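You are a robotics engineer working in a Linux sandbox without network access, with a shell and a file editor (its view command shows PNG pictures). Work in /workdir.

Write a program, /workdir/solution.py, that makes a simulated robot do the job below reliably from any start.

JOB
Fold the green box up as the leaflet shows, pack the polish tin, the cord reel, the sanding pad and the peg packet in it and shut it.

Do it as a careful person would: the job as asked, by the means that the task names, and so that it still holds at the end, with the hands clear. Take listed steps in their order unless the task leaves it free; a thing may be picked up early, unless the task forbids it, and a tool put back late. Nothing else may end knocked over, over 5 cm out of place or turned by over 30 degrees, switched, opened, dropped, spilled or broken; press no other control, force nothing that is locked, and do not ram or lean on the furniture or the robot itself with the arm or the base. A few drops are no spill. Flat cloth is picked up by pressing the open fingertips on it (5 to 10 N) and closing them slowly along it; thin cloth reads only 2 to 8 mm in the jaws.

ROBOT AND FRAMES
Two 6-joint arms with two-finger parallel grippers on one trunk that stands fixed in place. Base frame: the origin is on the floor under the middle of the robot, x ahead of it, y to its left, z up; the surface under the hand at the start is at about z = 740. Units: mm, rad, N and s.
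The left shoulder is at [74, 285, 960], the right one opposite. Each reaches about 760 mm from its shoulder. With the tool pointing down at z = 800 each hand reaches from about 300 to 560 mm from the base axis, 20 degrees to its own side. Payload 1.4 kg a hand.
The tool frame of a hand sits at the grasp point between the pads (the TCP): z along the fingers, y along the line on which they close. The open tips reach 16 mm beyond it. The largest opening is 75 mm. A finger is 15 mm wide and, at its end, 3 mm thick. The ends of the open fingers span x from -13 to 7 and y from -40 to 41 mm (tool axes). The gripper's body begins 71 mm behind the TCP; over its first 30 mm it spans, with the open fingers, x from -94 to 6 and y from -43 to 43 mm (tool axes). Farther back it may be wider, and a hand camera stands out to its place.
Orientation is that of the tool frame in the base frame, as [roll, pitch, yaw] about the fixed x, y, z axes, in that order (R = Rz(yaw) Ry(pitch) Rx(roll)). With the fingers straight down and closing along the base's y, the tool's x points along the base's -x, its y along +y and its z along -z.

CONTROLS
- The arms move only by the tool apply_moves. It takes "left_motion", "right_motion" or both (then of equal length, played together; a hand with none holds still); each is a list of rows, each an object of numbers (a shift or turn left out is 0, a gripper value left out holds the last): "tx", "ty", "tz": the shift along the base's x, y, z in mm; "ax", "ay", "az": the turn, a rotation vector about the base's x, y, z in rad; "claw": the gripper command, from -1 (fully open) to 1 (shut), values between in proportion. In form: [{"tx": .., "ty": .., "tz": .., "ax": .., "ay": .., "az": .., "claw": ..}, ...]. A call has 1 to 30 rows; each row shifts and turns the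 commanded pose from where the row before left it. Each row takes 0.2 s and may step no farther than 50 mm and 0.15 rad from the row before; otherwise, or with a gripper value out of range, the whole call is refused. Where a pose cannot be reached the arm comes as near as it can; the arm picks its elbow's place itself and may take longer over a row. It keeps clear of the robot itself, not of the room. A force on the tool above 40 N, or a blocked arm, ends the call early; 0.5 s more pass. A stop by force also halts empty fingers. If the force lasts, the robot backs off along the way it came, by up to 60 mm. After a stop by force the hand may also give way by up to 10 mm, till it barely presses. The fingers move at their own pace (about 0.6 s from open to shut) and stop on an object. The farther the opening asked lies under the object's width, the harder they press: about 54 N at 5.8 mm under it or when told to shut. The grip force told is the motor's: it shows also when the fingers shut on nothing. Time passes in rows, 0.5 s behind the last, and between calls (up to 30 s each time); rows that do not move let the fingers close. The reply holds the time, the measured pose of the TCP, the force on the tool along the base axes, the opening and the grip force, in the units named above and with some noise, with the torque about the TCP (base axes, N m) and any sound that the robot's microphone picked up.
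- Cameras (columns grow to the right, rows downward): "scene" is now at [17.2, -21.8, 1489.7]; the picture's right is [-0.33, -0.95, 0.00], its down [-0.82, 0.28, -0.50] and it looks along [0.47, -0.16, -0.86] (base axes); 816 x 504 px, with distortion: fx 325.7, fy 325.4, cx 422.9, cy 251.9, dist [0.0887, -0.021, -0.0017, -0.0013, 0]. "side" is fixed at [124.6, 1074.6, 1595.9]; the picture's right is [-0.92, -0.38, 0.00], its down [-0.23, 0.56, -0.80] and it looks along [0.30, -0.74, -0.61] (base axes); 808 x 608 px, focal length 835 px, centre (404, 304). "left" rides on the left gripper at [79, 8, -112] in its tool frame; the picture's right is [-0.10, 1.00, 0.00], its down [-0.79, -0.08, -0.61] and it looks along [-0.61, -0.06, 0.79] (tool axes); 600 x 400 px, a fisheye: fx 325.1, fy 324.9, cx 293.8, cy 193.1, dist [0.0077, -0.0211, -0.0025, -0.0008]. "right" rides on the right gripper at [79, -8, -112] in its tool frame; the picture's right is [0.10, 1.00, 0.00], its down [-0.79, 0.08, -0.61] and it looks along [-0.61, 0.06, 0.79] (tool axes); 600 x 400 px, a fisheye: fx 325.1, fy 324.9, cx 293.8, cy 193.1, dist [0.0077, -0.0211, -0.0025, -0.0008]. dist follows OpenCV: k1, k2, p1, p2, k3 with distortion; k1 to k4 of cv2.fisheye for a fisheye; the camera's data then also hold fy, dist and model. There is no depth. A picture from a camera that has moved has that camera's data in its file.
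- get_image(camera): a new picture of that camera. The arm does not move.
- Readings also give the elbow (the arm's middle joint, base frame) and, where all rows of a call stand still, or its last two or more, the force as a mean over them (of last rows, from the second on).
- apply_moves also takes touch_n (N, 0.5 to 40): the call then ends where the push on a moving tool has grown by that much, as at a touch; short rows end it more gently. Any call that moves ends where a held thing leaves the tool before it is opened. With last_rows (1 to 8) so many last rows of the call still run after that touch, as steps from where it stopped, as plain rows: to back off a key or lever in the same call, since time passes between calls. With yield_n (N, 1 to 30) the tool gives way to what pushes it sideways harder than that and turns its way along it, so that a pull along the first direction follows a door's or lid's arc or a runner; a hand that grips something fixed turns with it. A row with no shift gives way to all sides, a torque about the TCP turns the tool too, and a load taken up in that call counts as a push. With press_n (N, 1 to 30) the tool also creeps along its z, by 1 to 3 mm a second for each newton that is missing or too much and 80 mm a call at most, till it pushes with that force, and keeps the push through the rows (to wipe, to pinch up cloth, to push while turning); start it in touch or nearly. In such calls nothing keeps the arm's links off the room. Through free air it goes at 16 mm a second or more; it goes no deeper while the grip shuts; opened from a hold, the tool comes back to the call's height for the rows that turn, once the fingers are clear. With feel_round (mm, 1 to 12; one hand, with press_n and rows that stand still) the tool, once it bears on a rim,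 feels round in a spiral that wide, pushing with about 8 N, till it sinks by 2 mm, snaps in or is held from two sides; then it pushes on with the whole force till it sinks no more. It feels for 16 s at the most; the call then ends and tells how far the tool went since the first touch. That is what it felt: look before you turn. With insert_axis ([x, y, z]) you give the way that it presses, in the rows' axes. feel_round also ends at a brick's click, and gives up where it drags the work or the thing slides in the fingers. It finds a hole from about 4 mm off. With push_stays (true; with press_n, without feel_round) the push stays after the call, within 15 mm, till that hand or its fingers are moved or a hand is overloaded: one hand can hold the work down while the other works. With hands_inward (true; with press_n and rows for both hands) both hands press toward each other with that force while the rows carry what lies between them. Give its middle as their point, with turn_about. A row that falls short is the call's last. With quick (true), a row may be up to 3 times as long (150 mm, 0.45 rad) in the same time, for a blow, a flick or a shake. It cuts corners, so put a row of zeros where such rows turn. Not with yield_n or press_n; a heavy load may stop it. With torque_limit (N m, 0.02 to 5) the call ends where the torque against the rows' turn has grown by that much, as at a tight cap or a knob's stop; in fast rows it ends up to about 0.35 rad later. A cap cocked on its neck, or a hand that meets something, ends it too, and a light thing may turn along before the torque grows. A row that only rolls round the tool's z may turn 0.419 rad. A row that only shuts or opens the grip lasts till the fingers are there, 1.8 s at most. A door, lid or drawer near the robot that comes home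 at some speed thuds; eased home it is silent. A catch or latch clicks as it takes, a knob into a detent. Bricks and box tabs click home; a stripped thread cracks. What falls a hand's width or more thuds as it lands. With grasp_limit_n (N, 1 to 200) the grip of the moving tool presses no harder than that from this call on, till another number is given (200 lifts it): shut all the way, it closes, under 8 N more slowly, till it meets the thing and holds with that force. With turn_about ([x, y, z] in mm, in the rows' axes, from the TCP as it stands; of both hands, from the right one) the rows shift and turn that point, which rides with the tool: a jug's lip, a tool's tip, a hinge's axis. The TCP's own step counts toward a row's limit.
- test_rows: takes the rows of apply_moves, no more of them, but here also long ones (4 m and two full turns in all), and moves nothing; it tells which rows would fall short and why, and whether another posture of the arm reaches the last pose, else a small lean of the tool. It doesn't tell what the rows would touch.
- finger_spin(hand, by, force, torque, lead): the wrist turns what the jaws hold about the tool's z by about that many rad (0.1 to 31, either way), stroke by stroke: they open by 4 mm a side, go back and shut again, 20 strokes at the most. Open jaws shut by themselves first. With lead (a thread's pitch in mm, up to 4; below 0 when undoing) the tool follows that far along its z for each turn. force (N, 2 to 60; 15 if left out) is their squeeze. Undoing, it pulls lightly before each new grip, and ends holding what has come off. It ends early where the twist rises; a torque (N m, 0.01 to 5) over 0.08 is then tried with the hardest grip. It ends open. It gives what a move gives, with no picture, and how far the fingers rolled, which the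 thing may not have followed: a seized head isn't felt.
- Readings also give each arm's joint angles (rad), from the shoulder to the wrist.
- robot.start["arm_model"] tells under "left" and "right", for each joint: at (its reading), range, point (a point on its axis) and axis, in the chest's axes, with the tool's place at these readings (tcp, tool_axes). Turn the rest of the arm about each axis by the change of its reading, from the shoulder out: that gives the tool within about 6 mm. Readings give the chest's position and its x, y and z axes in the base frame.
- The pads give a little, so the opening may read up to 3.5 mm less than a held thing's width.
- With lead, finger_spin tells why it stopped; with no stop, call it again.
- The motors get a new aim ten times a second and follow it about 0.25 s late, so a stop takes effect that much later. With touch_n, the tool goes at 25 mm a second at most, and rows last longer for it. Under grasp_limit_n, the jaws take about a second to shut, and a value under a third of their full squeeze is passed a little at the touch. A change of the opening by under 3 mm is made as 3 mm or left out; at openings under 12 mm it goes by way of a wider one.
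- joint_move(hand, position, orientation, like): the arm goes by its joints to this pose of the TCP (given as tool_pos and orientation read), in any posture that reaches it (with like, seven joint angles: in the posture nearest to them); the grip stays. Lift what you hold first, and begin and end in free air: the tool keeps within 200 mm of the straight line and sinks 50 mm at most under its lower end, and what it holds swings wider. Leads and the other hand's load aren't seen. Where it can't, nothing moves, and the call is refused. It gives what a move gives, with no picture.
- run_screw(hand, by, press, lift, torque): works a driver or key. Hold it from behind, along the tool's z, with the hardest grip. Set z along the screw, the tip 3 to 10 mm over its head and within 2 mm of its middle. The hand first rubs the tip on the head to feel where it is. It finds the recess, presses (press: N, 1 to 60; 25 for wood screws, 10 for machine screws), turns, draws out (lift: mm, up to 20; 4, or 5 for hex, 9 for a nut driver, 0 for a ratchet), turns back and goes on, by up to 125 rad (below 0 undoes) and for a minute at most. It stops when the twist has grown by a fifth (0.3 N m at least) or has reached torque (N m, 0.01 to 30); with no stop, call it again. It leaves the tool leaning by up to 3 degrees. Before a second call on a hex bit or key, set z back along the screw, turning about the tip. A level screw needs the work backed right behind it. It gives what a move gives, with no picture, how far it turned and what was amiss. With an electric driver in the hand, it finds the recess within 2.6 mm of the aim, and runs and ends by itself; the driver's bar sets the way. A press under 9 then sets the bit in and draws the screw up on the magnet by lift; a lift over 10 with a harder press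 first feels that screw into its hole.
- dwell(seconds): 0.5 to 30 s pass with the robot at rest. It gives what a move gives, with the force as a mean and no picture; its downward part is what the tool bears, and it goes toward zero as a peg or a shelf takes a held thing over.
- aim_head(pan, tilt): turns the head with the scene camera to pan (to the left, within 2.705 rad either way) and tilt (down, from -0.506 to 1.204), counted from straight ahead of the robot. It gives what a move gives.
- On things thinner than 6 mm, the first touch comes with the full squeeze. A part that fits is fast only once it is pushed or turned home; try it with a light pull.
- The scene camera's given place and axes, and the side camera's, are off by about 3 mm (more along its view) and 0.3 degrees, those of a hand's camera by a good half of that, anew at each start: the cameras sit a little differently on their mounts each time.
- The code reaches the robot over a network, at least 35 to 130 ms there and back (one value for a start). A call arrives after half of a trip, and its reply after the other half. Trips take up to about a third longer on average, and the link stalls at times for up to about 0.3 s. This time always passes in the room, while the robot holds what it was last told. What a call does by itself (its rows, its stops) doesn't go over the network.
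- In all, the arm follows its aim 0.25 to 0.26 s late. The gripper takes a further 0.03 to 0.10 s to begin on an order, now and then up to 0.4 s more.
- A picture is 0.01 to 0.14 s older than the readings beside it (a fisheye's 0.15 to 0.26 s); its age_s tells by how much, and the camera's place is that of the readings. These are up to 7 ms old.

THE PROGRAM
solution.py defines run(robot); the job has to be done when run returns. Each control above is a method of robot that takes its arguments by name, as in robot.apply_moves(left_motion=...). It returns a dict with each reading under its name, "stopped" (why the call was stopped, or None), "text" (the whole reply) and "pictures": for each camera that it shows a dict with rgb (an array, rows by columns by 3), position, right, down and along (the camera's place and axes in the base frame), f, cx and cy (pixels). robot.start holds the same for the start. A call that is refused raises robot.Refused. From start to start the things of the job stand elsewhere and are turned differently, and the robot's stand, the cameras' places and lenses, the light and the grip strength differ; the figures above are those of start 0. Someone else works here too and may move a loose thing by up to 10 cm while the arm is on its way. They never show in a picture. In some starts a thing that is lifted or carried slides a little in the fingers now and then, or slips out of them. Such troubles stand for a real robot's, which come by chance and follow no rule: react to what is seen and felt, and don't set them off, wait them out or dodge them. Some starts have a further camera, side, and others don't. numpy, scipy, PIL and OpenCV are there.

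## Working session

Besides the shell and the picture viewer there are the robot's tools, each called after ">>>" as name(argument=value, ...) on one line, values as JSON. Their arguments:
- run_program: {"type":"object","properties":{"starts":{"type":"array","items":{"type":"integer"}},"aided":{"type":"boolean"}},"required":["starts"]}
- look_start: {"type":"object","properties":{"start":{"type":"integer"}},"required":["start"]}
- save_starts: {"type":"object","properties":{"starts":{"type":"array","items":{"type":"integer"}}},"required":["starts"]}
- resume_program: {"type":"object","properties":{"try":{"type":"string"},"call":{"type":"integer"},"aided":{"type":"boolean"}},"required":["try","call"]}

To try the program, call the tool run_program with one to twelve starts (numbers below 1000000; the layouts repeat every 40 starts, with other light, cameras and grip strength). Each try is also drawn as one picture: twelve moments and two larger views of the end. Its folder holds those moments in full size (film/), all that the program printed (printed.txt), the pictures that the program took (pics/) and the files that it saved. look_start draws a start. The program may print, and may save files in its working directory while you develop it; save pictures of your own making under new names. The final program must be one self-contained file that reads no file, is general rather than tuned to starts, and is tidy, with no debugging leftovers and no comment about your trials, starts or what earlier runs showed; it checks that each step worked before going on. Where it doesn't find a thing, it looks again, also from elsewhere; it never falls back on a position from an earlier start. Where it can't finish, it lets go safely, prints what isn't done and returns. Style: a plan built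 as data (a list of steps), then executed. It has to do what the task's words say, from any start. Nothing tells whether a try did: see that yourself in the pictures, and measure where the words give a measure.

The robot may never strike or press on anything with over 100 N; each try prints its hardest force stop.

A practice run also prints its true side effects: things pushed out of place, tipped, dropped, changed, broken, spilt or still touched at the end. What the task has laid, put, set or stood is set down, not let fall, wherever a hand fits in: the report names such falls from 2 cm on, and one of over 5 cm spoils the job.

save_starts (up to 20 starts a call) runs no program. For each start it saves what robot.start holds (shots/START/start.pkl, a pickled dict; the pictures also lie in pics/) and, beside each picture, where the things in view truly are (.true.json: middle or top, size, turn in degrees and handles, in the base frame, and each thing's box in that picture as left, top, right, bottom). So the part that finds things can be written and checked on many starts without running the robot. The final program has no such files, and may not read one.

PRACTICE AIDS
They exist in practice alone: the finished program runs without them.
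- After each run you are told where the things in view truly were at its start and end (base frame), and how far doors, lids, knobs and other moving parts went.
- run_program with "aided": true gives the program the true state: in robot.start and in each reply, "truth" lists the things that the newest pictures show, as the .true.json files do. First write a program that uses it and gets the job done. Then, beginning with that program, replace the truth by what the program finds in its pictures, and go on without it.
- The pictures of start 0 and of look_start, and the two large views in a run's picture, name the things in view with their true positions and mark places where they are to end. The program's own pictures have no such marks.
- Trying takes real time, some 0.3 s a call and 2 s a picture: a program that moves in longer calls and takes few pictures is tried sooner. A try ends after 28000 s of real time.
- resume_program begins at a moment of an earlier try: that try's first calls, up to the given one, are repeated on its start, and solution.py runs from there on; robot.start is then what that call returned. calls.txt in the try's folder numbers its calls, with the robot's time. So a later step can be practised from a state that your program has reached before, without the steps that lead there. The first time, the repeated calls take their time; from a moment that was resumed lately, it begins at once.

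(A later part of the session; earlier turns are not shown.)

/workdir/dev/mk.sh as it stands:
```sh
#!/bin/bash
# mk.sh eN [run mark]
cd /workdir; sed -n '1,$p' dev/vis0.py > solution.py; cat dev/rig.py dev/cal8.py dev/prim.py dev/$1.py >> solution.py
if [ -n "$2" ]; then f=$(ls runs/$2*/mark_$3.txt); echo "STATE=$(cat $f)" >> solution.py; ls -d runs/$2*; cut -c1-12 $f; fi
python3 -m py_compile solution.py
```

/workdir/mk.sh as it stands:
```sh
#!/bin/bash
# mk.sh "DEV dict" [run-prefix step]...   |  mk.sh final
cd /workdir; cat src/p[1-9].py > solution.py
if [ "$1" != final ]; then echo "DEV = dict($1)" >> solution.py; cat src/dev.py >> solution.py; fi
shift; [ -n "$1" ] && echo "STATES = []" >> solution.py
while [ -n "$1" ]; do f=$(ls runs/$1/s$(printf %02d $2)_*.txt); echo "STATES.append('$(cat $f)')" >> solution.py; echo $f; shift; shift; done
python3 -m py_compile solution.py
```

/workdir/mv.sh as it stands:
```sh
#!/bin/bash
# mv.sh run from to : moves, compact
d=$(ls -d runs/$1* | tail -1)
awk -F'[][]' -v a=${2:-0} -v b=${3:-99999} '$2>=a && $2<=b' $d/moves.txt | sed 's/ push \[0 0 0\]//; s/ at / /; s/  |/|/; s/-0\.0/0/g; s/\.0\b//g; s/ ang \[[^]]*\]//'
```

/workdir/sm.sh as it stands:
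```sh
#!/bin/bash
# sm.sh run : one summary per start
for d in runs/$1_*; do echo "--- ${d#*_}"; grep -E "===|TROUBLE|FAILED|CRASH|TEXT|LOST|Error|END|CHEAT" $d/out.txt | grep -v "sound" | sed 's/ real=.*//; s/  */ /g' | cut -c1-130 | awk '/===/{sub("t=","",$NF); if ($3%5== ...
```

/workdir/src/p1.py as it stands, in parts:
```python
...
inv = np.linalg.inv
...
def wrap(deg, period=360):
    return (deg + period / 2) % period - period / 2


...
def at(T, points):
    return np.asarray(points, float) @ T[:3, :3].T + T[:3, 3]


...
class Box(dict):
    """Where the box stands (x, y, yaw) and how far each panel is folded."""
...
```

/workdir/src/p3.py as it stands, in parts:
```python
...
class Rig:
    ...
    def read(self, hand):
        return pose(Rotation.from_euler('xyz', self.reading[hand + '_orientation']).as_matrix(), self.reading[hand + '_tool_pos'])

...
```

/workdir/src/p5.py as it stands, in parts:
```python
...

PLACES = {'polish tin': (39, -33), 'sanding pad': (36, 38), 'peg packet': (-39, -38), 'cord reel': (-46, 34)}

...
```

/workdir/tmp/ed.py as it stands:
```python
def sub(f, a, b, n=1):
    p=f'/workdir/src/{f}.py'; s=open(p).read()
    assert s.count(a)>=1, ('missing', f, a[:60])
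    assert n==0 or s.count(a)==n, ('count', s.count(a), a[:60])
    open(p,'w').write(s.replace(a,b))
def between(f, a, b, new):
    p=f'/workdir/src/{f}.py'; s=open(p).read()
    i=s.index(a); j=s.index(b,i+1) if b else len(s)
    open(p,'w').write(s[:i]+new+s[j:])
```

View /workdir/runs/080_start8/film.png

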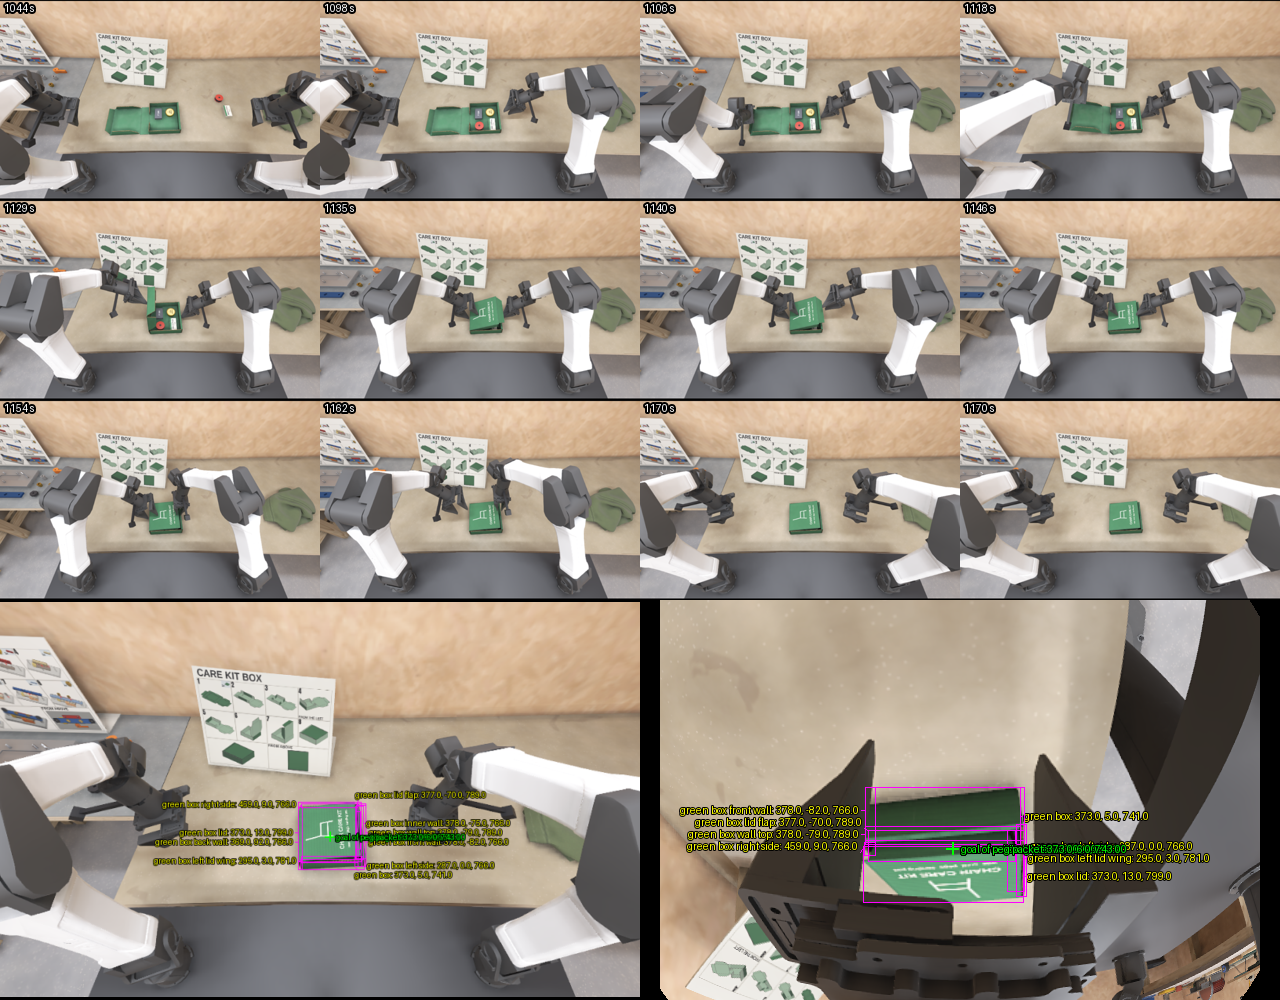

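```bash
cd /workdir; cat runs/079_start8/out.txt | tail -12; cat > tmp/q.py <<'E'
exec(open('tmp/lib.py').read())
import glob
for f in sorted(glob.glob('runs/079_start8/v*.pkl'))[-4:]:
    d=pickle.load(open(f,'rb')); b=Box(d['true'])
    print(f, {k:(at(inv(b.frame), v['centre']).round(0).tolist(), round(wrap(v['yaw']-b['yaw'],180))) for k,v in d['truth'].items() if v}, {k:round(b[k],1) for k in ('lid','back wall','near wing','far wing','tuck')})
E
python3 tmp/q.py; ./mv.sh 079 795 830 | cut -c1-170; ls runs/080_start8/pics | tail
```

```text
[760]   track  at 373,11,3 err 3.9,-5.2,-0.4 tuc=65(-5) nfe=90(-5) ffe=90(-5) sh=0.90
[761]   spot peg packet scene [340.0 -42.0 0.0] err [6.0 -9.0 -2.0]
[761]   spot polish tin scene [420.0 -26.0 0.0] err [8.0 -4.0 0.0]
[765]   spot cord reel right [518.0 -338.0 0.0] err [2.0 -5.0 0.0]
[773]   track  at 373,11,3 err 3.9,-5.1,-0.5 tuc=65(-5) nfe=90(-5) ffe=90(-6) sh=0.89
[774]   spot peg packet scene [340.0 -42.0 0.0] err [6.0 -9.0 -2.0]
[774]   spot polish tin scene [420.0 -26.0 0.0] err [8.0 -4.0 0.0]
[774] === 24 shut the lid t=1095 real=79
[801]   track r at 373,5,3 err 3.1,-1.5,-0.7 FW=89(-4) BW=90 lid=65 tuc=61 nfe=90(-5) nbe=92(-7) sh=0.77
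[825]   track lr at 372,8,2 err 4.4,-4.9,-0.0 WT=92(+4) BW=87 lid=89 tuc=89 nfe=90(-7) nbe=89 ffe=90(-6) fbe=89(-7) fw=100(+5) sh=0.72
[825] === 25 take the hands away t=1173 real=241
[827] END t=1180 real=248
runs/079_start8/v0801_right.pkl {'peg packet': ([-41.0, -42.0, 13.0], -1), 'sanding pad': ([32.0, 33.0, 13.0], -1), 'polish tin': ([37.0, -36.0, 13.0], -1), 'cord reel': ([-47.0, 28.0, 14.0], 80)} {'lid': 64.6, 'back wall': 90.5, 'near wing': 98.3, 'far wing': 100.1, 'tuck': 60.9}
runs/079_start8/v0823_scene.pkl {'peg packet': ([-40.0, -45.0, 13.0], -1), 'sanding pad': ([32.0, 33.0, 13.0], 0), 'polish tin': ([38.0, -36.0, 13.0], -1), 'cord reel': ([-46.0, 28.0, 14.0], 81)} {'lid': 89.4, 'back wall': 87.1, 'near wing': 97.0, 'far wing': 99.7, 'tuck': 89.3}
runs/079_start8/v0824_left.pkl {'peg packet': ([-40.0, -45.0, 13.0], -1), 'sanding pad': ([32.0, 33.0, 13.0], 0), 'polish tin': ([38.0, -36.0, 13.0], -1), 'cord reel': ([-46.0, 28.0, 14.0], 81)} {'lid': 89.4, 'back wall': 87.1, 'near wing': 97.0, 'far wing': 99.7, 'tuck': 89.3}
runs/079_start8/v0825_right.pkl {'peg packet': ([-40.0, -45.0, 13.0], -1), 'sanding pad': ([32.0, 33.0, 13.0], 0), 'polish tin': ([38.0, -36.0, 13.0], -1), 'cord reel': ([-46.0, 28.0, 14.0], 81)} {'lid': 89.4, 'back wall': 87.1, 'near wing': 97.0, 'far wing': 99.7, 'tuck': 89.3}
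[796] L 15 [0 90 32] miss [-2.2 0.8 1.2] push [0 -1 -2] F [-1 0 1] lag 1 6 o 67.8| 373,5,3 lid=65
[798] R 9 [0 -129 135] miss [1.3 1.1 2.5] F [0 0 -1] lag 0 3 o 29.7| 373,5,3
[802] R 3 [0 -101 123] miss [1.2 -0.2 0.1] F [1 -1 0] lag 0 1 o 29.7| 373,5,3
[804] R 16 [0 -74 56] miss [2.8 -7.6 -5] push [0 5 -1] F [0 -2 1] lag 0 3 o 29.7| 373,12,2 BW=86 lid=80 tuc=95 nbe=89
[806] R 8 [0 -74 56] miss [2.9 -4.9 1.3] push [0 2 -4] F [0 1 3] lag 1 12 o 17.7| 373,12,3 lid=86 tuc=91
[808] R 12 [0 -64 100] miss [-0.2 -0.7 -1.8] F [-3 -1 0] lag 0 2 o 0| 372,8,2
[810] R 8 [0 -62 54] miss [-0.4 -0.7 -13.7] push [0 0 -2] F [-4 -4 8] lag 1 20 o 0| 372,8,2
[813] R 4 [0 -74 120] miss [3.6 -0.5 2.1] F [1 0 -1] lag 0 4 o 0| 372,8,2 lid=89
[815] L 5 [0 143 102] miss [1 -1.3 4.3] F [-2 0 -1] lag 0 4 o 67.5| 372,8,2
[817] L 4 [0 143 110] miss [-0.2 -1.3 4.9] F [0 0 -1] lag 0 5 o 67.5| 372,8,2
[819] L 15 [-25 391 130] miss [-1.2 1.3 2.5] F [-1 -1 -1] lag 0 3 o 74.7| 372,8,2
[821] R 13 [-50 -248 130] miss [-0.8 -1.1 -0.1] F [1 0 -1] lag 0 1 o 75| 372,8,2
[826] L 12 [-82 420 170] miss [-2.5 0.2 3.1] F [0 -2 0] lag 0 4 o 74.7 
[827] R 12 [-111 -420 170] miss [1.9 0 -0.6] F [-2 1 -1] lag 0 2 o 75 
886_scene.json
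886_scene.png
888_scene.json
888_scene.png
889_scene.json
889_scene.png
890_left.json
890_left.png
891_right.json
891_right.png
```

```bash
cd /workdir; cat > tmp/e.py <<'E'
exec(open('tmp/ed.py').read())
sub('p5',"PLACES = {'polish tin': (39, -33), 'sanding pad': (36, 38), 'peg packet': (-39, -38), 'cord reel': (-46, 34)}",
 "PLACES = {'cord reel': (41, -32), 'sanding pad': (33, 40), 'peg packet': (-28, -34), 'polish tin': (-38, 38)}")
E
python3 tmp/e.py; ./mk.sh "save=1,cheat=1,tries=2,trace=('tow','nudge_blank','draw_nearer','set_aside','raise_flap')"
```

```text
(no output)
```

>>> run_program(starts=[0,24,28,1,5], aided=true)

```text
start 0: the program ran to its end; ended at 1027 s after 517 calls; force stops 0; side effects: none; picture: runs/081_start0/film.png
truly, at the start (base frame, mm): green box middle [491.0, 34.0, 741.0], turned 16.0 degrees; polish tin middle [300.0, -296.0, 750.0], turned -79.0 degrees; green box inside top [491.0, 36.0, 743.0], turned 16.0 degrees; cord reel middle [340.0, -143.0, 751.0], turned 71.0 degrees; sanding pad middle [564.0, -209.0, 750.0], turned -50.0 degrees; peg packet middle [408.0, -226.0, 750.0], turned 135.0 degrees; green box left side middle [385.0, 3.0, 741.0], turned to 0.0 degrees (shut 90.0, open 0.0); green box left back ear middle [354.0, 109.0, 741.0], turned to 0.0 degrees (shut 90.0, open 0.0); green box left front ear middle [417.0, -105.0, 741.0], turned to -0.0 degrees (shut 90.0, open 0.0); green box left lid wing middle [333.0, 216.0, 741.0], turned to 0.0 degrees (shut 90.0, open 0.0); green box back wall middle [460.0, 141.0, 741.0], turned to -0.0 degrees (shut 90.0, open 0.0); green box inner wall middle [538.0, -124.0, 741.0], turned to 0.0 degrees (shut 90.0, open 0.0); green box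 wall top middle [530.0, -98.0, 741.0], turned to -0.0 degrees (shut 90.0, open 0.0); green box front wall middle [523.0, -72.0, 741.0], turned to -0.0 degrees (shut 90.0, open 0.0); green box lid middle [430.0, 242.0, 741.0], turned to 0.0 degrees (shut 90.0, open 0.0); green box right side middle [597.0, 66.0, 741.0], turned to 0.0 degrees (shut 90.0, open 0.0)
truly, at the end (base frame, mm): green box middle [401.0, -27.0, 741.0], turned 2.0 degrees; polish tin middle [300.0, -296.0, 750.0], turned -79.0 degrees; green box inside top [401.0, -26.0, 743.0], turned 2.0 degrees; cord reel middle [430.0, -322.0, 751.0], turned 71.0 degrees; sanding pad middle [500.0, -278.0, 750.0], turned -3.0 degrees; peg packet middle [446.0, -412.0, 750.0], turned 180.0 degrees; green box inner wall middle [405.0, -120.0, 793.0], turned to 73.0 degrees (shut 90.0, open 0.0); green box wall top middle [406.0, -143.0, 783.0], turned to 38.3 degrees (shut 90.0, open 0.0); green box front wall middle [405.0, -129.0, 761.0], turned to 52.4 degrees (shut 90.0, open 0.0); green box left front ear middle [347.0, -114.0, 766.0], turned to 87.4 degrees (shut 90.0, open 0.0); green box right front ear middle [461.0, -109.0, 765.0], turned to 89.5 degrees (shut 90.0, open 0.0); green box left back ear middle [338.0, 52.0, 766.0], turned to 92.3 degrees (shut 90.0, open 0.0); green box left side middle [314.0, -31.0, 766.0], turned to 89.7 degrees (shut 90.0, open 0.0); green box right back ear middle [457.0, 56.0, 765.0], turned to 95.4 degrees (shut 90.0, open 0.0); green box back wall middle [397.0, 83.0, 741.0], turned to -0.0 degrees (shut 90.0, open 0.0); green box right side middle [487.0, -24.0, 766.0], turned to 91.5 degrees (shut 90.0, open 0.0)
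truly, parts that move: green box left side turns from 90 (shut) to 0 (open) degrees: 0 at the start, 0 to 160.5 on the way, 89.7 at the end; green box left back ear turns from 90 (shut) to 0 (open) degrees: 0 at the start, -77.2 to 159.1 on the way, 92.3 at the end; green box left front ear turns from 90 (shut) to 0 (open) degrees: -0 at the start, -77.3 to 149.9 on the way, 87.4 at the end; green box left lid wing turns from 90 (shut) to 0 (open) degrees: 0 at the start, 0 to 0.3 on the way, 0.2 at the end; green box back wall turns from 90 (shut) to 0 (open) degrees: -0 at the start, -1.4 to 2.7 on the way, -0 at the end; green box inner wall turns from 90 (shut) to 0 (open) degrees: 0 at the start, -1.2 to 130 on the way, 73 at the end; green box wall top turns from 90 (shut) to 0 (open) degrees: -0 at the start, -0 to 69.7 on the way, 38.3 at the end; green box front wall turns from 90 (shut) to 0 (open) degrees: -0 at the start, -0.3 to 90.7 on the way, 52.4 at the end

start 24: the program ran to its end; ended at 1571 s after 857 calls; force stops 1, the hardest at 40 N; side effects: kit box front is still touched; picture: runs/081_start24/film.png
truly, at the start (base frame, mm): green box middle [472.0, 317.0, 741.0], turned 171.0 degrees; polish tin middle [256.0, 90.0, 750.0], turned -178.0 degrees; green box inside top [472.0, 315.0, 743.0], turned 171.0 degrees; cord reel middle [423.0, -244.0, 751.0], turned -179.0 degrees; sanding pad middle [314.0, -87.0, 750.0], turned -56.0 degrees; peg packet middle [487.0, -91.0, 750.0], turned -105.0 degrees; green box right back ear middle [346.0, 225.0, 741.0], turned to 0.0 degrees (shut 90.0, open 0.0); green box lid flap middle [424.0, 3.0, 741.0], turned to 0.0 degrees (shut 90.0, open 0.0); green box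 right side middle [363.0, 334.0, 741.0], turned to 0.0 degrees (shut 90.0, open 0.0); green box right lid wing middle [339.0, 115.0, 741.0], turned to 0.0 degrees (shut 90.0, open 0.0); green box back wall middle [455.0, 207.0, 741.0], turned to -0.0 degrees (shut 90.0, open 0.0); green box lid middle [439.0, 103.0, 741.0], turned to 0.0 degrees (shut 90.0, open 0.0); green box right front ear middle [380.0, 445.0, 741.0], turned to -0.0 degrees (shut 90.0, open 0.0); green box front wall middle [489.0, 426.0, 741.0], turned to -0.0 degrees (shut 90.0, open 0.0); green box left lid wing middle [538.0, 85.0, 741.0], turned to 0.0 degrees (shut 90.0, open 0.0); green box left back ear middle [564.0, 191.0, 741.0], turned to 0.0 degrees (shut 90.0, open 0.0)
truly, at the end (base frame, mm): green box middle [378.0, 11.0, 741.0], turned 5.0 degrees; polish tin middle [325.0, 45.0, 753.0], turned 130.0 degrees; green box inside top [378.0, 13.0, 743.0], turned 5.0 degrees; cord reel middle [412.0, -15.0, 754.0], turned 65.0 degrees; sanding pad middle [399.0, 53.0, 753.0], turned 4.0 degrees; peg packet middle [346.0, -27.0, 753.0], turned -174.0 degrees; green box front wall middle [385.0, -76.0, 766.0], turned to 89.4 degrees (shut 90.0, open 0.0); green box inner wall middle [384.0, -69.0, 766.0], turned to 87.7 degrees (shut 90.0, open 0.0); green box wall top middle [385.0, -72.0, 789.0], turned to 91.5 degrees (shut 90.0, open 0.0); green box right front ear middle [441.0, -68.0, 765.0], turned to 89.6 degrees (shut 90.0, open 0.0); green box left front ear middle [328.0, -77.0, 766.0], turned to 89.6 degrees (shut 90.0, open 0.0); green box right side middle [464.0, 18.0, 766.0], turned to 91.3 degrees (shut 90.0, open 0.0); green box left side middle [292.0, 4.0,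 766.0], turned to 89.7 degrees (shut 90.0, open 0.0); green box back wall middle [369.0, 113.0, 760.0], turned to 48.7 degrees (shut 90.0, open 0.0); green box right back ear middle [430.0, 98.0, 765.0], turned to 91.4 degrees (shut 90.0, open 0.0); green box left back ear middle [311.0, 89.0, 766.0], turned to 88.8 degrees (shut 90.0, open 0.0)
truly, parts that move: green box right back ear turns from 90 (shut) to 0 (open) degrees: 0 at the start, -75.1 to 165.7 on the way, 91.4 at the end; green box lid flap turns from 90 (shut) to 0 (open) degrees: 0 at the start, 0 to 113.1 on the way, 27.5 at the end; green box right side turns from 90 (shut) to 0 (open) degrees: 0 at the start, 0 to 159.9 on the way, 91.3 at the end; green box right lid wing turns from 90 (shut) to 0 (open) degrees: 0 at the start, 0 to 172 on the way, 101.1 at the end; green box back wall turns from 90 (shut) to 0 (open) degrees: -0 at the start, -0.4 to 90.7 on the way, 48.7 at the end; green box lid turns from 90 (shut) to 0 (open) degrees: 0 at the start, -0.7 to 88.6 on the way, 50.7 at the end; green box right front ear turns from 90 (shut) to 0 (open) degrees: -0 at the start, -75.1 to 151.9 on the way, 89.6 at the end; green box front wall turns from 90 (shut) to 0 (open) degrees: -0 at the start, -0.4 to 90.7 on the way, 89.4 at the end

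start 28: the program ran to its end; ended at 310 s after 212 calls; force stops 1, the hardest at 40 N; side effects: none; picture: runs/081_start28/film.png
truly, at the start (base frame, mm): green box middle [491.0, 173.0, 741.0], turned 3.0 degrees; polish tin middle [475.0, -63.0, 750.0], turned -75.0 degrees; green box inside top [491.0, 175.0, 743.0], turned 3.0 degrees; cord reel middle [475.0, -148.0, 751.0], turned 164.0 degrees; sanding pad middle [600.0, -211.0, 750.0], turned 0.0 degrees; peg packet middle [692.0, -67.0, 750.0], turned 105.0 degrees; green box left front ear middle [387.0, 55.0, 741.0], turned to -0.0 degrees (shut 90.0, open 0.0); green box left side middle [381.0, 168.0, 741.0], turned to 0.0 degrees (shut 90.0, open 0.0); green box front wall middle [497.0, 63.0, 741.0], turned to -0.0 degrees (shut 90.0, open 0.0); green box wall top middle [499.0, 36.0, 741.0], turned to -0.0 degrees (shut 90.0, open 0.0); green box left back ear middle [375.0, 278.0, 741.0], turned to 0.0 degrees (shut 90.0, open 0.0); green box inner wall middle [500.0, 9.0, 741.0], turned to 0.0 degrees (shut 90.0, open 0.0); green box back wall middle [486.0, 284.0, 741.0], turned to -0.0 degrees (shut 90.0, open 0.0); green box right front ear middle [608.0, 67.0, 741.0], turned to -0.0 degrees (shut 90.0, open 0.0); green box right side middle [602.0, 179.0, 741.0], turned to 0.0 degrees (shut 90.0, open 0.0); green box left lid wing middle [379.0, 387.0, 741.0], turned to 0.0 degrees (shut 90.0, open 0.0)
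truly, at the end (base frame, mm): green box middle [446.0, 16.0, 742.0], turned 1.0 degrees; polish tin middle [440.0, -360.0, 750.0], turned -75.0 degrees; green box inside top [446.0, 18.0, 743.0], turned 1.0 degrees; cord reel middle [445.0, -272.0, 751.0], turned 164.0 degrees; sanding pad middle [530.0, -272.0, 750.0], turned 0.0 degrees; peg packet middle [413.0, -451.0, 750.0], turned -180.0 degrees; green box lid flap middle [440.0, 333.0, 742.0], turned to 0.0 degrees (shut 90.0, open 0.0); green box left lid wing middle [341.0, 233.0, 742.0], turned to 0.1 degrees (shut 90.0, open 0.0); green box lid middle [442.0, 232.0, 741.0], turned to 0.0 degrees (shut 90.0, open 0.0); green box left back ear middle [347.0, 124.0, 763.0], turned to 0.0 degrees (shut 90.0, open 0.0); green box left front ear middle [352.0, -99.0, 763.0], turned to 0.0 degrees (shut 90.0, open 0.0); green box inner wall middle [449.0, -149.0, 742.0], turned to -0.0 degrees (shut 90.0, open 0.0); green box right lid wing middle [542.0, 237.0, 742.0], turned to 0.0 degrees (shut 90.0, open 0.0); green box back wall middle [444.0, 127.0, 742.0], turned to -0.0 degrees (shut 90.0, open 0.0); green box wall top middle [449.0, -122.0, 742.0], turned to -0.0 degrees (shut 90.0, open 0.0); green box front wall middle [448.0, -95.0, 742.0], turned to 0.3 degrees (shut 90.0, open 0.0)
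truly, parts that move: green box left front ear turns from 90 (shut) to 0 (open) degrees: -0 at the start, -0 to -0 on the way, 0 at the end; green box left side turns from 90 (shut) to 0 (open) degrees: 0 at the start, 0 to 115.5 on the way, 65.1 at the end; green box front wall turns from 90 (shut) to 0 (open) degrees: -0 at the start, -0 to 0.3 on the way, 0.3 at the end; green box wall top turns from 90 (shut) to 0 (open) degrees: -0 at the start, -0 to -0 on the way, -0 at the end; green box left back ear turns from 90 (shut) to 0 (open) degrees: 0 at the start, 0 to 0 on the way, 0 at the end; green box inner wall turns from 90 (shut) to 0 (open) degrees: 0 at the start, 0 to 0 on the way, -0 at the end; green box back wall turns from 90 (shut) to 0 (open) degrees: -0 at the start, -0.3 to 0.1 on the way, -0 at the end; green box right front ear turns from 90 (shut) to 0 (open) degrees: -0 at the start, -0 to 0.3 on the way, 0.3 at the end

start 1: the program ran to its end; ended at 1517 s after 809 calls; force stops 0; side effects: none; picture: runs/081_start1/film.png
truly, at the start (base frame, mm): green box middle [478.0, 145.0, 741.0], turned 33.0 degrees; polish tin middle [526.0, -293.0, 750.0], turned 59.0 degrees; green box inside top [477.0, 146.0, 743.0], turned 33.0 degrees; cord reel middle [496.0, -125.0, 751.0], turned -90.0 degrees; sanding pad middle [407.0, -238.0, 750.0], turned -100.0 degrees; peg packet middle [729.0, -161.0, 750.0], turned -149.0 degrees; green box left side middle [385.0, 84.0, 741.0], turned to 0.0 degrees (shut 90.0, open 0.0); green box left back ear middle [325.0, 176.0, 741.0], turned to 0.0 degrees (shut 90.0, open 0.0); green box left front ear middle [447.0, -10.0, 741.0], turned to -0.0 degrees (shut 90.0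, open 0.0); green box left lid wing middle [273.0, 273.0, 741.0], turned to 0.0 degrees (shut 90.0, open 0.0); green box back wall middle [417.0, 237.0, 741.0], turned to -0.0 degrees (shut 90.0, open 0.0); green box front wall middle [539.0, 52.0, 741.0], turned to -0.0 degrees (shut 90.0, open 0.0); green box lid middle [359.0, 326.0, 741.0], turned to -0.0 degrees (shut 90.0, open 0.0); green box wall top middle [554.0, 29.0, 741.0], turned to -0.0 degrees (shut 90.0, open 0.0); green box inner wall middle [569.0, 7.0, 741.0], turned to 0.0 degrees (shut 90.0, open 0.0); green box right side middle [570.0, 206.0, 741.0], turned to 0.0 degrees (shut 90.0, open 0.0)
truly, at the end (base frame, mm): green box middle [408.0, 7.0, 741.0], turned 5.0 degrees; polish tin middle [362.0, 39.0, 753.0], turned 65.0 degrees; green box inside top [407.0, 9.0, 743.0], turned 5.0 degrees; cord reel middle [444.0, -23.0, 754.0], turned -85.0 degrees; peg packet middle [378.0, -33.0, 753.0], turned -175.0 degrees; green box left back ear middle [341.0, 85.0, 766.0], turned to 89.4 degrees (shut 90.0, open 0.0); green box back wall middle [400.0, 94.0, 766.0], turned to 87.4 degrees (shut 90.0, open 0.0); green box left front ear middle [358.0, -81.0, 766.0], turned to 89.6 degrees (shut 90.0, open 0.0); green box wall top middle [415.0, -76.0, 789.0], turned to 90.6 degrees (shut 90.0, open 0.0); green box right back ear middle [460.0, 95.0, 766.0], turned to 89.4 degrees (shut 90.0, open 0.0); green box front wall middle [415.0, -80.0, 766.0], turned to 89.4 degrees (shut 90.0, open 0.0); green work shorts middle [552.0, -664.0, 768.0], its own corners (two of the hem, then the upper outer ends) [[609.0, -610.0, 741.0], [590.0, -759.0, 741.0], [544.0, -699.0, 764.0], [487.0, -526.0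, 742.0]], the middle of its top edge [555.0, -585.0, 766.0], 22% lying open; green box inner wall middle [414.0, -72.0, 766.0], turned to 88.5 degrees (shut 90.0, open 0.0); green box lid flap middle [414.0, -68.0, 771.0], turned to 87.2 degrees (shut 90.0, open 0.0); green box right front ear middle [472.0, -71.0, 766.0], turned to 89.6 degrees (shut 90.0, open 0.0); green box left lid wing middle [328.0, 4.0, 771.0], turned to 97.7 degrees (shut 90.0, open 0.0)
truly, parts that move: green box left side turns from 90 (shut) to 0 (open) degrees: 0 at the start, 0 to 160.4 on the way, 89.8 at the end; green box left back ear turns from 90 (shut) to 0 (open) degrees: 0 at the start, -76.9 to 161.6 on the way, 89.4 at the end; green box left front ear turns from 90 (shut) to 0 (open) degrees: -0 at the start, -77 to 146.5 on the way, 89.6 at the end; green box left lid wing turns from 90 (shut) to 0 (open) degrees: 0 at the start, 0 to 170.2 on the way, 97.7 at the end; green box back wall turns from 90 (shut) to 0 (open) degrees: -0 at the start, -0.7 to 90.5 on the way, 87.4 at the end; green box front wall turns from 90 (shut) to 0 (open) degrees: -0 at the start, -2.3 to 90.7 on the way, 89.4 at the end; green box lid turns from 90 (shut) to 0 (open) degrees: -0 at the start, -1.2 to 92.3 on the way, 92.3 at the end; green box wall top turns from 90 (shut) to 0 (open) degrees: -0 at the start, -0 to 92.7 on the way, 90.6 at the end

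start 5: the program ran to its end; ended at 237 s after 147 calls; force stops 1, the hardest at 40 N; side effects: kit box right side is still touched; picture: runs/081_start5/film.png
truly, at the start (base frame, mm): green box middle [301.0, 270.0, 741.0], turned -10.0 degrees; polish tin middle [435.0, -77.0, 750.0], turned 142.0 degrees; green box inside top [301.0, 272.0, 743.0], turned -10.0 degrees; cord reel middle [338.0, -93.0, 751.0], turned -70.0 degrees; sanding pad middle [286.0, 9.0, 750.0], turned -18.0 degrees; peg packet middle [385.0, -195.0, 750.0], turned 112.0 degrees; green box front wall middle [282.0, 161.0, 741.0], turned to -0.0 degrees (shut 90.0, open 0.0); green box right side middle [410.0, 251.0, 741.0], turned to 0.0 degrees (shut 90.0, open 0.0); green box wall top middle [278.0, 134.0, 741.0], turned to -0.0 degrees (shut 90.0, open 0.0); green box right front ear middle [391.0, 141.0, 741.0], turned to -0.0 degrees (shut 90.0, open 0.0); green box inner wall middle [273.0, 107.0, 741.0], turned to 0.0 degrees (shut 90.0, open 0.0); green box left side middle [192.0, 289.0, 741.0], turned to 0.0 degrees (shut 90.0, open 0.0); green box back wall middle [320.0, 379.0, 741.0], turned to -0.0 degrees (shut 90.0, open 0.0); green box left front ear middle [173.0, 178.0, 741.0], turned to -0.0 degrees (shut 90.0, open 0.0); green box right back ear middle [428.0, 360.0, 741.0], turned to 0.0 degrees (shut 90.0, open 0.0); green box left back ear middle [211.0, 397.0, 741.0], turned to 0.0 degrees (shut 90.0, open 0.0)
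truly, at the end (base frame, mm): green box middle [297.0, 273.0, 742.0], turned -11.0 degrees; polish tin middle [552.0, -408.0, 750.0], turned 143.0 degrees; green box inside top [297.0, 275.0, 744.0], turned -11.0 degrees; cord reel middle [508.0, -332.0, 751.0], turned -70.0 degrees; sanding pad middle [566.0, -273.0, 750.0], turned 0.0 degrees; peg packet middle [430.0, -273.0, 750.0], turned 180.0 degrees; green box right side middle [406.0, 252.0, 741.0], turned to 0.6 degrees (shut 90.0, open 0.0); green box right front ear middle [385.0, 142.0, 742.0], turned to 0.3 degrees (shut 90.0, open 0.0); green box right back ear middle [426.0, 361.0, 742.0], turned to 0.5 degrees (shut 90.0, open 0.0); green box front wall middle [276.0, 164.0, 743.0], turned to 0.3 degrees (shut 90.0, open 0.0); green box back wall middle [318.0, 382.0, 742.0], turned to 0.1 degrees (shut 90.0, open 0.0); green box wall top middle [271.0, 137.0, 743.0], turned to -0.1 degrees (shut 90.0, open 0.0); green box inner wall middle [266.0, 111.0, 743.0], turned to -0.0 degrees (shut 90.0, open 0.0); green box left side middle [188.0, 294.0, 744.0], turned to 0.0 degrees (shut 90.0, open 0.0); green work shorts middle [402.0, -514.0, 768.0], its own corners (two of the hem, then the upper outer ends) [[459.0, -460.0, 741.0], [440.0, -609.0, 741.0], [394.0, -549.0, 764.0], [337.0, -376.0, 742.0]], the middle of its top edge [405.0, -435.0, 766.0], 22% lying open; green box right lid wing middle [437.0, 470.0, 742.0], turned to 0.5 degrees (shut 90.0, open 0.0)
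truly, parts that move: green box front wall turns from 90 (shut) to 0 (open) degrees: -0 at the start, -0 to 0.4 on the way, 0.3 at the end; green box right side turns from 90 (shut) to 0 (open) degrees: 0 at the start, 0 to 8.8 on the way, 0.6 at the end; green box wall top turns from 90 (shut) to 0 (open) degrees: -0 at the start, -0.1 to -0 on the way, -0.1 at the end; green box right front ear turns from 90 (shut) to 0 (open) degrees: -0 at the start, -0 to 0.4 on the way, 0.3 at the end; green box inner wall turns from 90 (shut) to 0 (open) degrees: 0 at the start, 0 to 0 on the way, -0 at the end; green box left side turns from 90 (shut) to 0 (open) degrees: 0 at the start, 0 to 0 on the way, 0 at the end; green box back wall turns from 90 (shut) to 0 (open) degrees: -0 at the start, -0 to 0.2 on the way, 0.1 at the end; green box left front ear turns from 90 (shut) to 0 (open) degrees: -0 at the start, -0 to -0 on the way, -0 at the end
```

```bash
cd /workdir; ./sm.sh 081
```

```text
--- start0
0@0 5@206 
  s6 [219] TEXT stopped in row 4 (left hand): the held thing left the tool 10@542 
  s14 [466] TROUBLE the tabs have not clicked 
  s14 [517] TROUBLE the tabs have not clicked 
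  s14 [517] FAILED roll the inner wall over and lock it the tabs have not clicked 
--- start1
0@0 5@165 10@470 
  s13 [390] TROUBLE the flap has not come up 
  s14 [478] TROUBLE the tabs have not clicked 
  s14 [509] TEXT heard: click, click 15@981 20@1277 25@1509 
  s25 [809] END t=1517 
--- start24
0@0 
  s3 [122] TEXT stopped in row 1 (left hand): the force on the tool passed its limit at 40 N (the readings are from after the stop) 5@284 10@523 
  s14 [458] TEXT stopped in row 2 (right hand): the held thing left the tool 
  s14 [462] TEXT stopped in row 2 (right hand): the held thing left the tool 
  s14 [490] TROUBLE the tabs have not clicked 
  s14 [521] TEXT heard: click, click 15@990 
  s18 [687] TROUBLE the far wing does not stay upright 20@1366 
  s24 [848] TROUBLE the lid is not shut 
  s24 [857] TROUBLE the tuck is not in the fingers 
  s24 [857] FAILED shut the lid the tuck is not in the fingers 
--- start28
0@0 
  s3 [111] TEXT stopped in row 2 (left hand): the force on the tool passed its limit at 40 N (the readings are from after the stop) 5@228 
  s6 [207] TROUBLE a side is out of reach 
  s6 [212] TROUBLE a side is out of reach 
  s6 [212] FAILED raise the other side a side is out of reach 
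--- start5
0@0 
  s3 [106] TEXT stopped in row 3 (left hand): the force on the tool passed its limit at 40 N (the readings are from after the stop) 
  s3 [122] TROUBLE the far side is not up 
  s3 [147] TROUBLE the flap has not come up 
  s3 [147] FAILED raise one side the flap has not come up 
```

```bash
cd /workdir; grep -E "===|END" runs/081_start1/out.txt | sed 's/=== //' | awk '{print $1,$2,$(NF-1),$NF}' | tr '\n' ';'; echo; for s in 0 24 28 1 5; do grep -E "===|END|FAILED" runs/081_start$s/out.txt | tail -2 | head -1; ls runs/081_start$s/pics/*.png | wc -l; stat -c %y runs/081_start$s/film.png; done; awk '{print $2,$3}' runs/081_start1/calls.txt | head -3; head -5 runs/081_start1/calls.txt | cut -c1-200
```

```text
[0] 0 t=0 real=0;[6] 1 t=8 real=11;[49] 2 t=60 real=93;[72] 3 t=106 real=151;[97] 4 t=145 real=222;[106] 5 t=165 real=252;[173] 6 t=237 real=366;[198] 7 t=282 real=426;[219] 8 t=324 real=492;[271] 9 t=429 real=647;[292] 10 t=470 real=704;[313] 11 t=511 real=762;[344] 12 t=576 real=842;[365] 13 t=617 real=899;[438] 14 t=758 real=1113;[528] 15 t=981 real=1503;[563] 16 t=1045 real=1622;[595] 17 t=1101 real=1734;[620] 18 t=1143 real=1826;[671] 19 t=1240 real=2015;[692] 20 t=1277 real=2089;[708] 21 t=1306 real=2137;[722] 22 t=1330 real=2183;[759] 23 t=1403 real=2300;[776] 24 t=1434 real=2352;[807] 25 t=1509 real=2499;[809] END t=1517 real=2507;
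[426] === 14 roll the inner wall over and lock it t=748 real=1169
109
1970-01-01 00:00:00.000000000 +0000
[817] === 24 shut the lid t=1475 real=2765
176
1970-01-01 00:00:00.000000000 +0000
[207] === 6 raise the other side t=298 real=470
60
1970-01-01 00:00:00.000000000 +0000
[807] === 25 take the hands away t=1509 real=2499
174
1970-01-01 00:00:00.000000000 +0000
[96] === 3 raise one side t=157 real=228
37
1970-01-01 00:00:00.000000000 +0000
2.6 s
4.2 s
5.4 s
1 2.6 s apply_moves
2 4.2 s apply_moves
3 5.4 s aim_head
4 5.5 s get_image
5 8.2 s apply_moves
```

```bash
cd /workdir; for s in 0 1 24; do echo "-- $s"; grep -E "=== 1[34]" runs/081_start$s/out.txt; sed -n '/=== 13/,/=== 15/p' runs/081_start$s/out.txt | grep track | cut -c1-170; done; ./mv.sh 081_start0 436 466 | cut -c1-120
```

```text
-- 0
[385] === 13 raise the front wall t=665 real=1023
[426] === 14 roll the inner wall over and lock it t=748 real=1169
[412]   track l at 393,5,-1 err -0.3,3.4,-0.0 WT=18(-12) IW=71(+12) sh=0.87
[416]   track  at 394,4,-1 err -1.2,3.5,-0.3  sh=0.80
[426]   track lr at 396,6,0 err -0.4,4.1,0.0 FW=36 WT=15(-5) IW=45(+9) sh=0.75
[431]   track r at 400,6,0 err -0.7,4.4,0.1 nbe=93(+4) fbe=96(+4) sh=0.63
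[443]   track  at 401,7,0 err -0.2,4.7,0.5 FW=91 WT=58 IW=122 nfe=90 nbe=93(+4) fbe=96(+4) sh=1.00
[473]   track  at 398,-14,0 err -0.4,3.6,0.4 FW=52(-4) WT=35 IW=73 sh=0.95
[478]   track r at 400,-14,1 err -1.1,2.4,-0.4 WT=35(+5) nfe=87 fbe=96(+6) sh=0.79
[492]   track  at 401,-12,1 err -0.2,4.1,0.5 FW=90 WT=59 IW=120 nfe=90 sh=0.99
-- 1
[365] === 13 raise the front wall t=617 real=899
[438] === 14 roll the inner wall over and lock it t=758 real=1113
[396]   track  at 394,20,0 err -1.9,4.9,0.7 WT=5(-5) sh=0.95
[424]   track l at 391,20,0 err -1.5,5.2,-0.0 WT=20(-14) IW=70(+14) sh=0.88
[428]   track  at 391,20,0 err -2.5,4.0,-0.1  sh=0.79
[438]   track lr at 393,21,1 err -2.7,5.7,-0.1 FW=35 IW=44(+6) nbe=94(+5) sh=0.75
[443]   track r at 393,21,1 err -2.8,5.1,-0.2 nbe=94(+6) sh=0.59
[454]   track  at 393,22,1 err -2.0,5.5,0.2 FW=91 WT=58 IW=121 nfe=90 sh=0.99
[485]   track  at 391,7,2 err -2.1,4.2,-0.2 FW=52 WT=41 IW=70 ffe=89 sh=0.98
[490]   track r at 393,7,2 err -1.6,2.0,0.0 nfe=87 fbe=90(+6) sh=0.85
[502]   track  at 394,8,2 err -2.7,4.4,0.2 FW=90 WT=64(-7) IW=116(+6) nfe=90 sh=1.00
[528]   track lr at 393,7,2 err -2.1,4.5,0.1 WT=91 IW=88 nfe=90(-10) ffe=90(-9) sh=0.78
-- 24
[383] === 13 raise the front wall t=645 real=1019
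[444] === 14 roll the inner wall over and lock it t=762 real=1216
[430]   track l at 373,11,1 err -2.8,-1.6,-0.4 WT=18(-12) IW=71(+13) sh=0.86
[434]   track  at 374,10,1 err -3.6,-0.9,-0.5  sh=0.78
[444]   track lr at 376,12,2 err -3.7,-0.8,-0.4 FW=33 WT=18(-6) IW=47(+8) sh=0.74
[449]   track r at 377,12,2 err -2.8,-1.1,-0.3 nbe=93(+4) sh=0.63
[467]   track  at 381,15,2 err -3.1,-1.0,0.3 FW=91 WT=58 IW=121 nfe=90 nbe=93(+4) sh=0.99
[497]   track  at 379,0,3 err -3.2,-1.5,0.2 FW=52 WT=38 IW=75 nfe=87 sh=0.95
[502]   track r at 382,0,3 err -2.6,-2.9,0.2 fbe=96(+4) sh=0.77
[514]   track  at 383,2,4 err -2.5,-1.0,0.0 FW=90 WT=60 IW=120 nfe=90 fbe=96(+4) sh=0.99
[540]   track lr at 383,-1,4 err -2.7,-1.6,-0.4 WT=93 IW=86 nfe=90(-9) ffe=90(-4) sh=0.77
[436] R 3 [5 -88 26] miss [0.6 -0.6 -4.6] push [0 4 -4] F [0 -5 6] lag 1 16 o 34.1 
[437] R 1 [6 -88 24] miss [0.6 -0.6 -6.3] push [0 4 -4] F [1 -4 6] lag 1 17 o 34.1 
[438] R 2 [6 -88 18] miss [0.6 -1.6 -4.9] push [0 3 -4] F [2 -2 5] lag 1 15 o 29.3 
[439] R 3 [6 -88 17] miss [1.1 -1.8 -2.8] push [0 2 -4] F [-3 -5 5] lag 1 15 o 18.8 
[440] R 1 [6 -88 19] miss [1.4 -1.9 -0.9] push [0 2 -4] F [-2 -2 4] lag 1 13 o 18.7 
[441] R 5 [5 -88 20] miss [0.6 -3.1 2.3] push [0 0 -8] F [-1 -1 8] lag 2 37 o 14 
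[442] L 16 [-90 95 113] miss [-1.8 -0.2 2] F [-1 0 0] lag 0 3 o 40.1 
[444] L 21 [-25 -52 25] miss [0.3 -2 -0.7] F [-4 1 2] lag 0 2 o 8.2 
[445] L 12 [-25 -72 8] miss [-0.8 3.1 2.5] push [0 -3 -15] F [2 3 15] lag 5 71 o 7.4 
[446] R 12 [2 -83 70] miss [2.2 -0.2 -1.3] F [-6 -3 0] lag 0 3 o 0 
[447] L 3 [-25 -72 8] miss [-0.3 4.5 1.4] push [0 -3 -15] F [2 3 14] lag 6 72 o 9.7 
[448] R 8 [2 -83 54] miss [-1 0.4 -0.7] push [0 0 -3] F [1 0 3] lag 0 10 o 0 
[449] R 8 [1 -82 54] miss [-0.8 0.8 -0.2] push [0 1 -6] F [-3 -4 6] lag 1 17 o 0 
[450] R 16 [1 -82 51] miss [2.6 0.7 1.4] push [0 3 -27] F [2 -1 28] lag 5 74 o 0 
[451] R 9 [2 -83 62] miss [-0.7 0.3 1.7] F [-5 -4 0] lag 0 2 o 0 
[452] L 3 [-25 -72 8] miss [0 4.1 0] push [0 -3 -15] F [1 4 15] lag 7 73 o 13.9 
[453] R 8 [2 -81 54] miss [0.3 0.4 0.8] push [0 0 -3] F [3 2 5] lag 0 8 o 0 
[454] R 8 [2 -80 54] miss [1.1 -0.5 9.4] push [0 1 -6] F [1 1 1] lag 0 8 o 0 
[455] R 9 [2 -81 62] miss [0.8 -0.2 5.6] F [0 0 -1] lag 0 6 o 0 
[456] L 3 [-25 -72 8] miss [0.3 3.8 -1.2] push [0 -3 -15] F [1 4 16] lag 7 74 o 17.5 
[457] R 8 [2 -84 54] miss [2.4 -0.9 1] push [0 0 -3] F [2 1 4] lag 1 7 o 0 
[458] R 8 [4 -85 54] miss [1.7 -1.5 1.4] push [0 1 -6] F [-1 -1 6] lag 0 16 o 0 
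[459] R 16 [4 -85 51] miss [5.5 -2.1 3.3] push [0 3 -27] F [3 -1 26] lag 5 72 o 0 
[460] R 9 [2 -84 62] miss [-0.1 -0.4 5.2] F [3 2 -1] lag 0 5 o 0 
[461] L 3 [-25 -72 8] miss [0.5 4.5 -2.3] push [0 -3 -15] F [0 5 15] lag 7 75 o 20.2 
[462] R 8 [2 -82 54] miss [0.7 -0.2 6.4] push [0 0 -3] F [3 1 1] lag 0 3 o 0 
[463] R 8 [2 -82 54] miss [2.7 -0.8 11.3] push [0 1 -6] F [4 2 1] lag 0 6 o 0 
[464] R 9 [2 -82 62] miss [0.2 0.7 3.8] F [1 0 -1] lag 0 4 o 0 
[465] R 2 [2 -101 90] miss [-0.5 2.2 3.7] F [5 3 0] lag 0 4 o 0 
[466] L 10 [-25 0 100] miss [-1.4 4.4 4.1] F [0 -1 -1] lag 0 6 o 8.2 
```

```bash
cd /workdir; for r in 050 055 060 062 064 066 068 070 071 072 075 077 078; do n=$(ls -d runs/${r}_* 2>/dev/null | wc -l); echo -n "$r n=$n: "; for d in runs/${r}_*; do grep -oE "t=[0-9]+ real=[0-9]+" $d/out.txt 2>/dev/null | sed -n '1p;$p' | sed 's/t=//; s/ real=/\//' | tr '\n' '-'; echo -n ' '; done; echo; done; ls -l --time-style=full-iso runs | tail -12 | awk '{print $7,$9}'
```

```text
050 n=1:  
055 n=1:  
060 n=1:  
062 n=3: 0/0-592/980- 0/0-114/186- 0/0-394/677- 
064 n=1: 303/0-345/91- 
066 n=1: 274/0-274/0- 
068 n=6: 0/0-907/1324- 0/0-162/204- 0/0-909/1357- 0/0-51/75- 0/0-785/1150- 0/0-648/944- 
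070 n=1: 162/0-242/131- 
071 n=8: 0/0-643/1185- 0/0-822/1516- 0/0-55/87- 0/0-499/863- 0/0-56/85- 0/0-634/1111- 0/0-51/85- 0/0-53/82- 
072 n=1: 648/0-648/0- 
075 n=1: 648/0-648/0- 
077 n=1: 648/0-972/710- 
078 n=1: 972/0-1044/96- 
22:54:44.091327138 074_start8
22:59:44.067338101 075_start8
23:04:20.087348190 076_start8
23:17:49.871377787 077_start8
23:29:45.383403938 078_start8
23:43:09.311433321 079_start8
23:54:12.527457561 080_start8
00:26:48.407529047 081_start0
00:40:11.423558396 081_start1
00:47:11.291573742 081_start24
00:04:57.327481128 081_start28
00:03:04.095476989 081_start5
```

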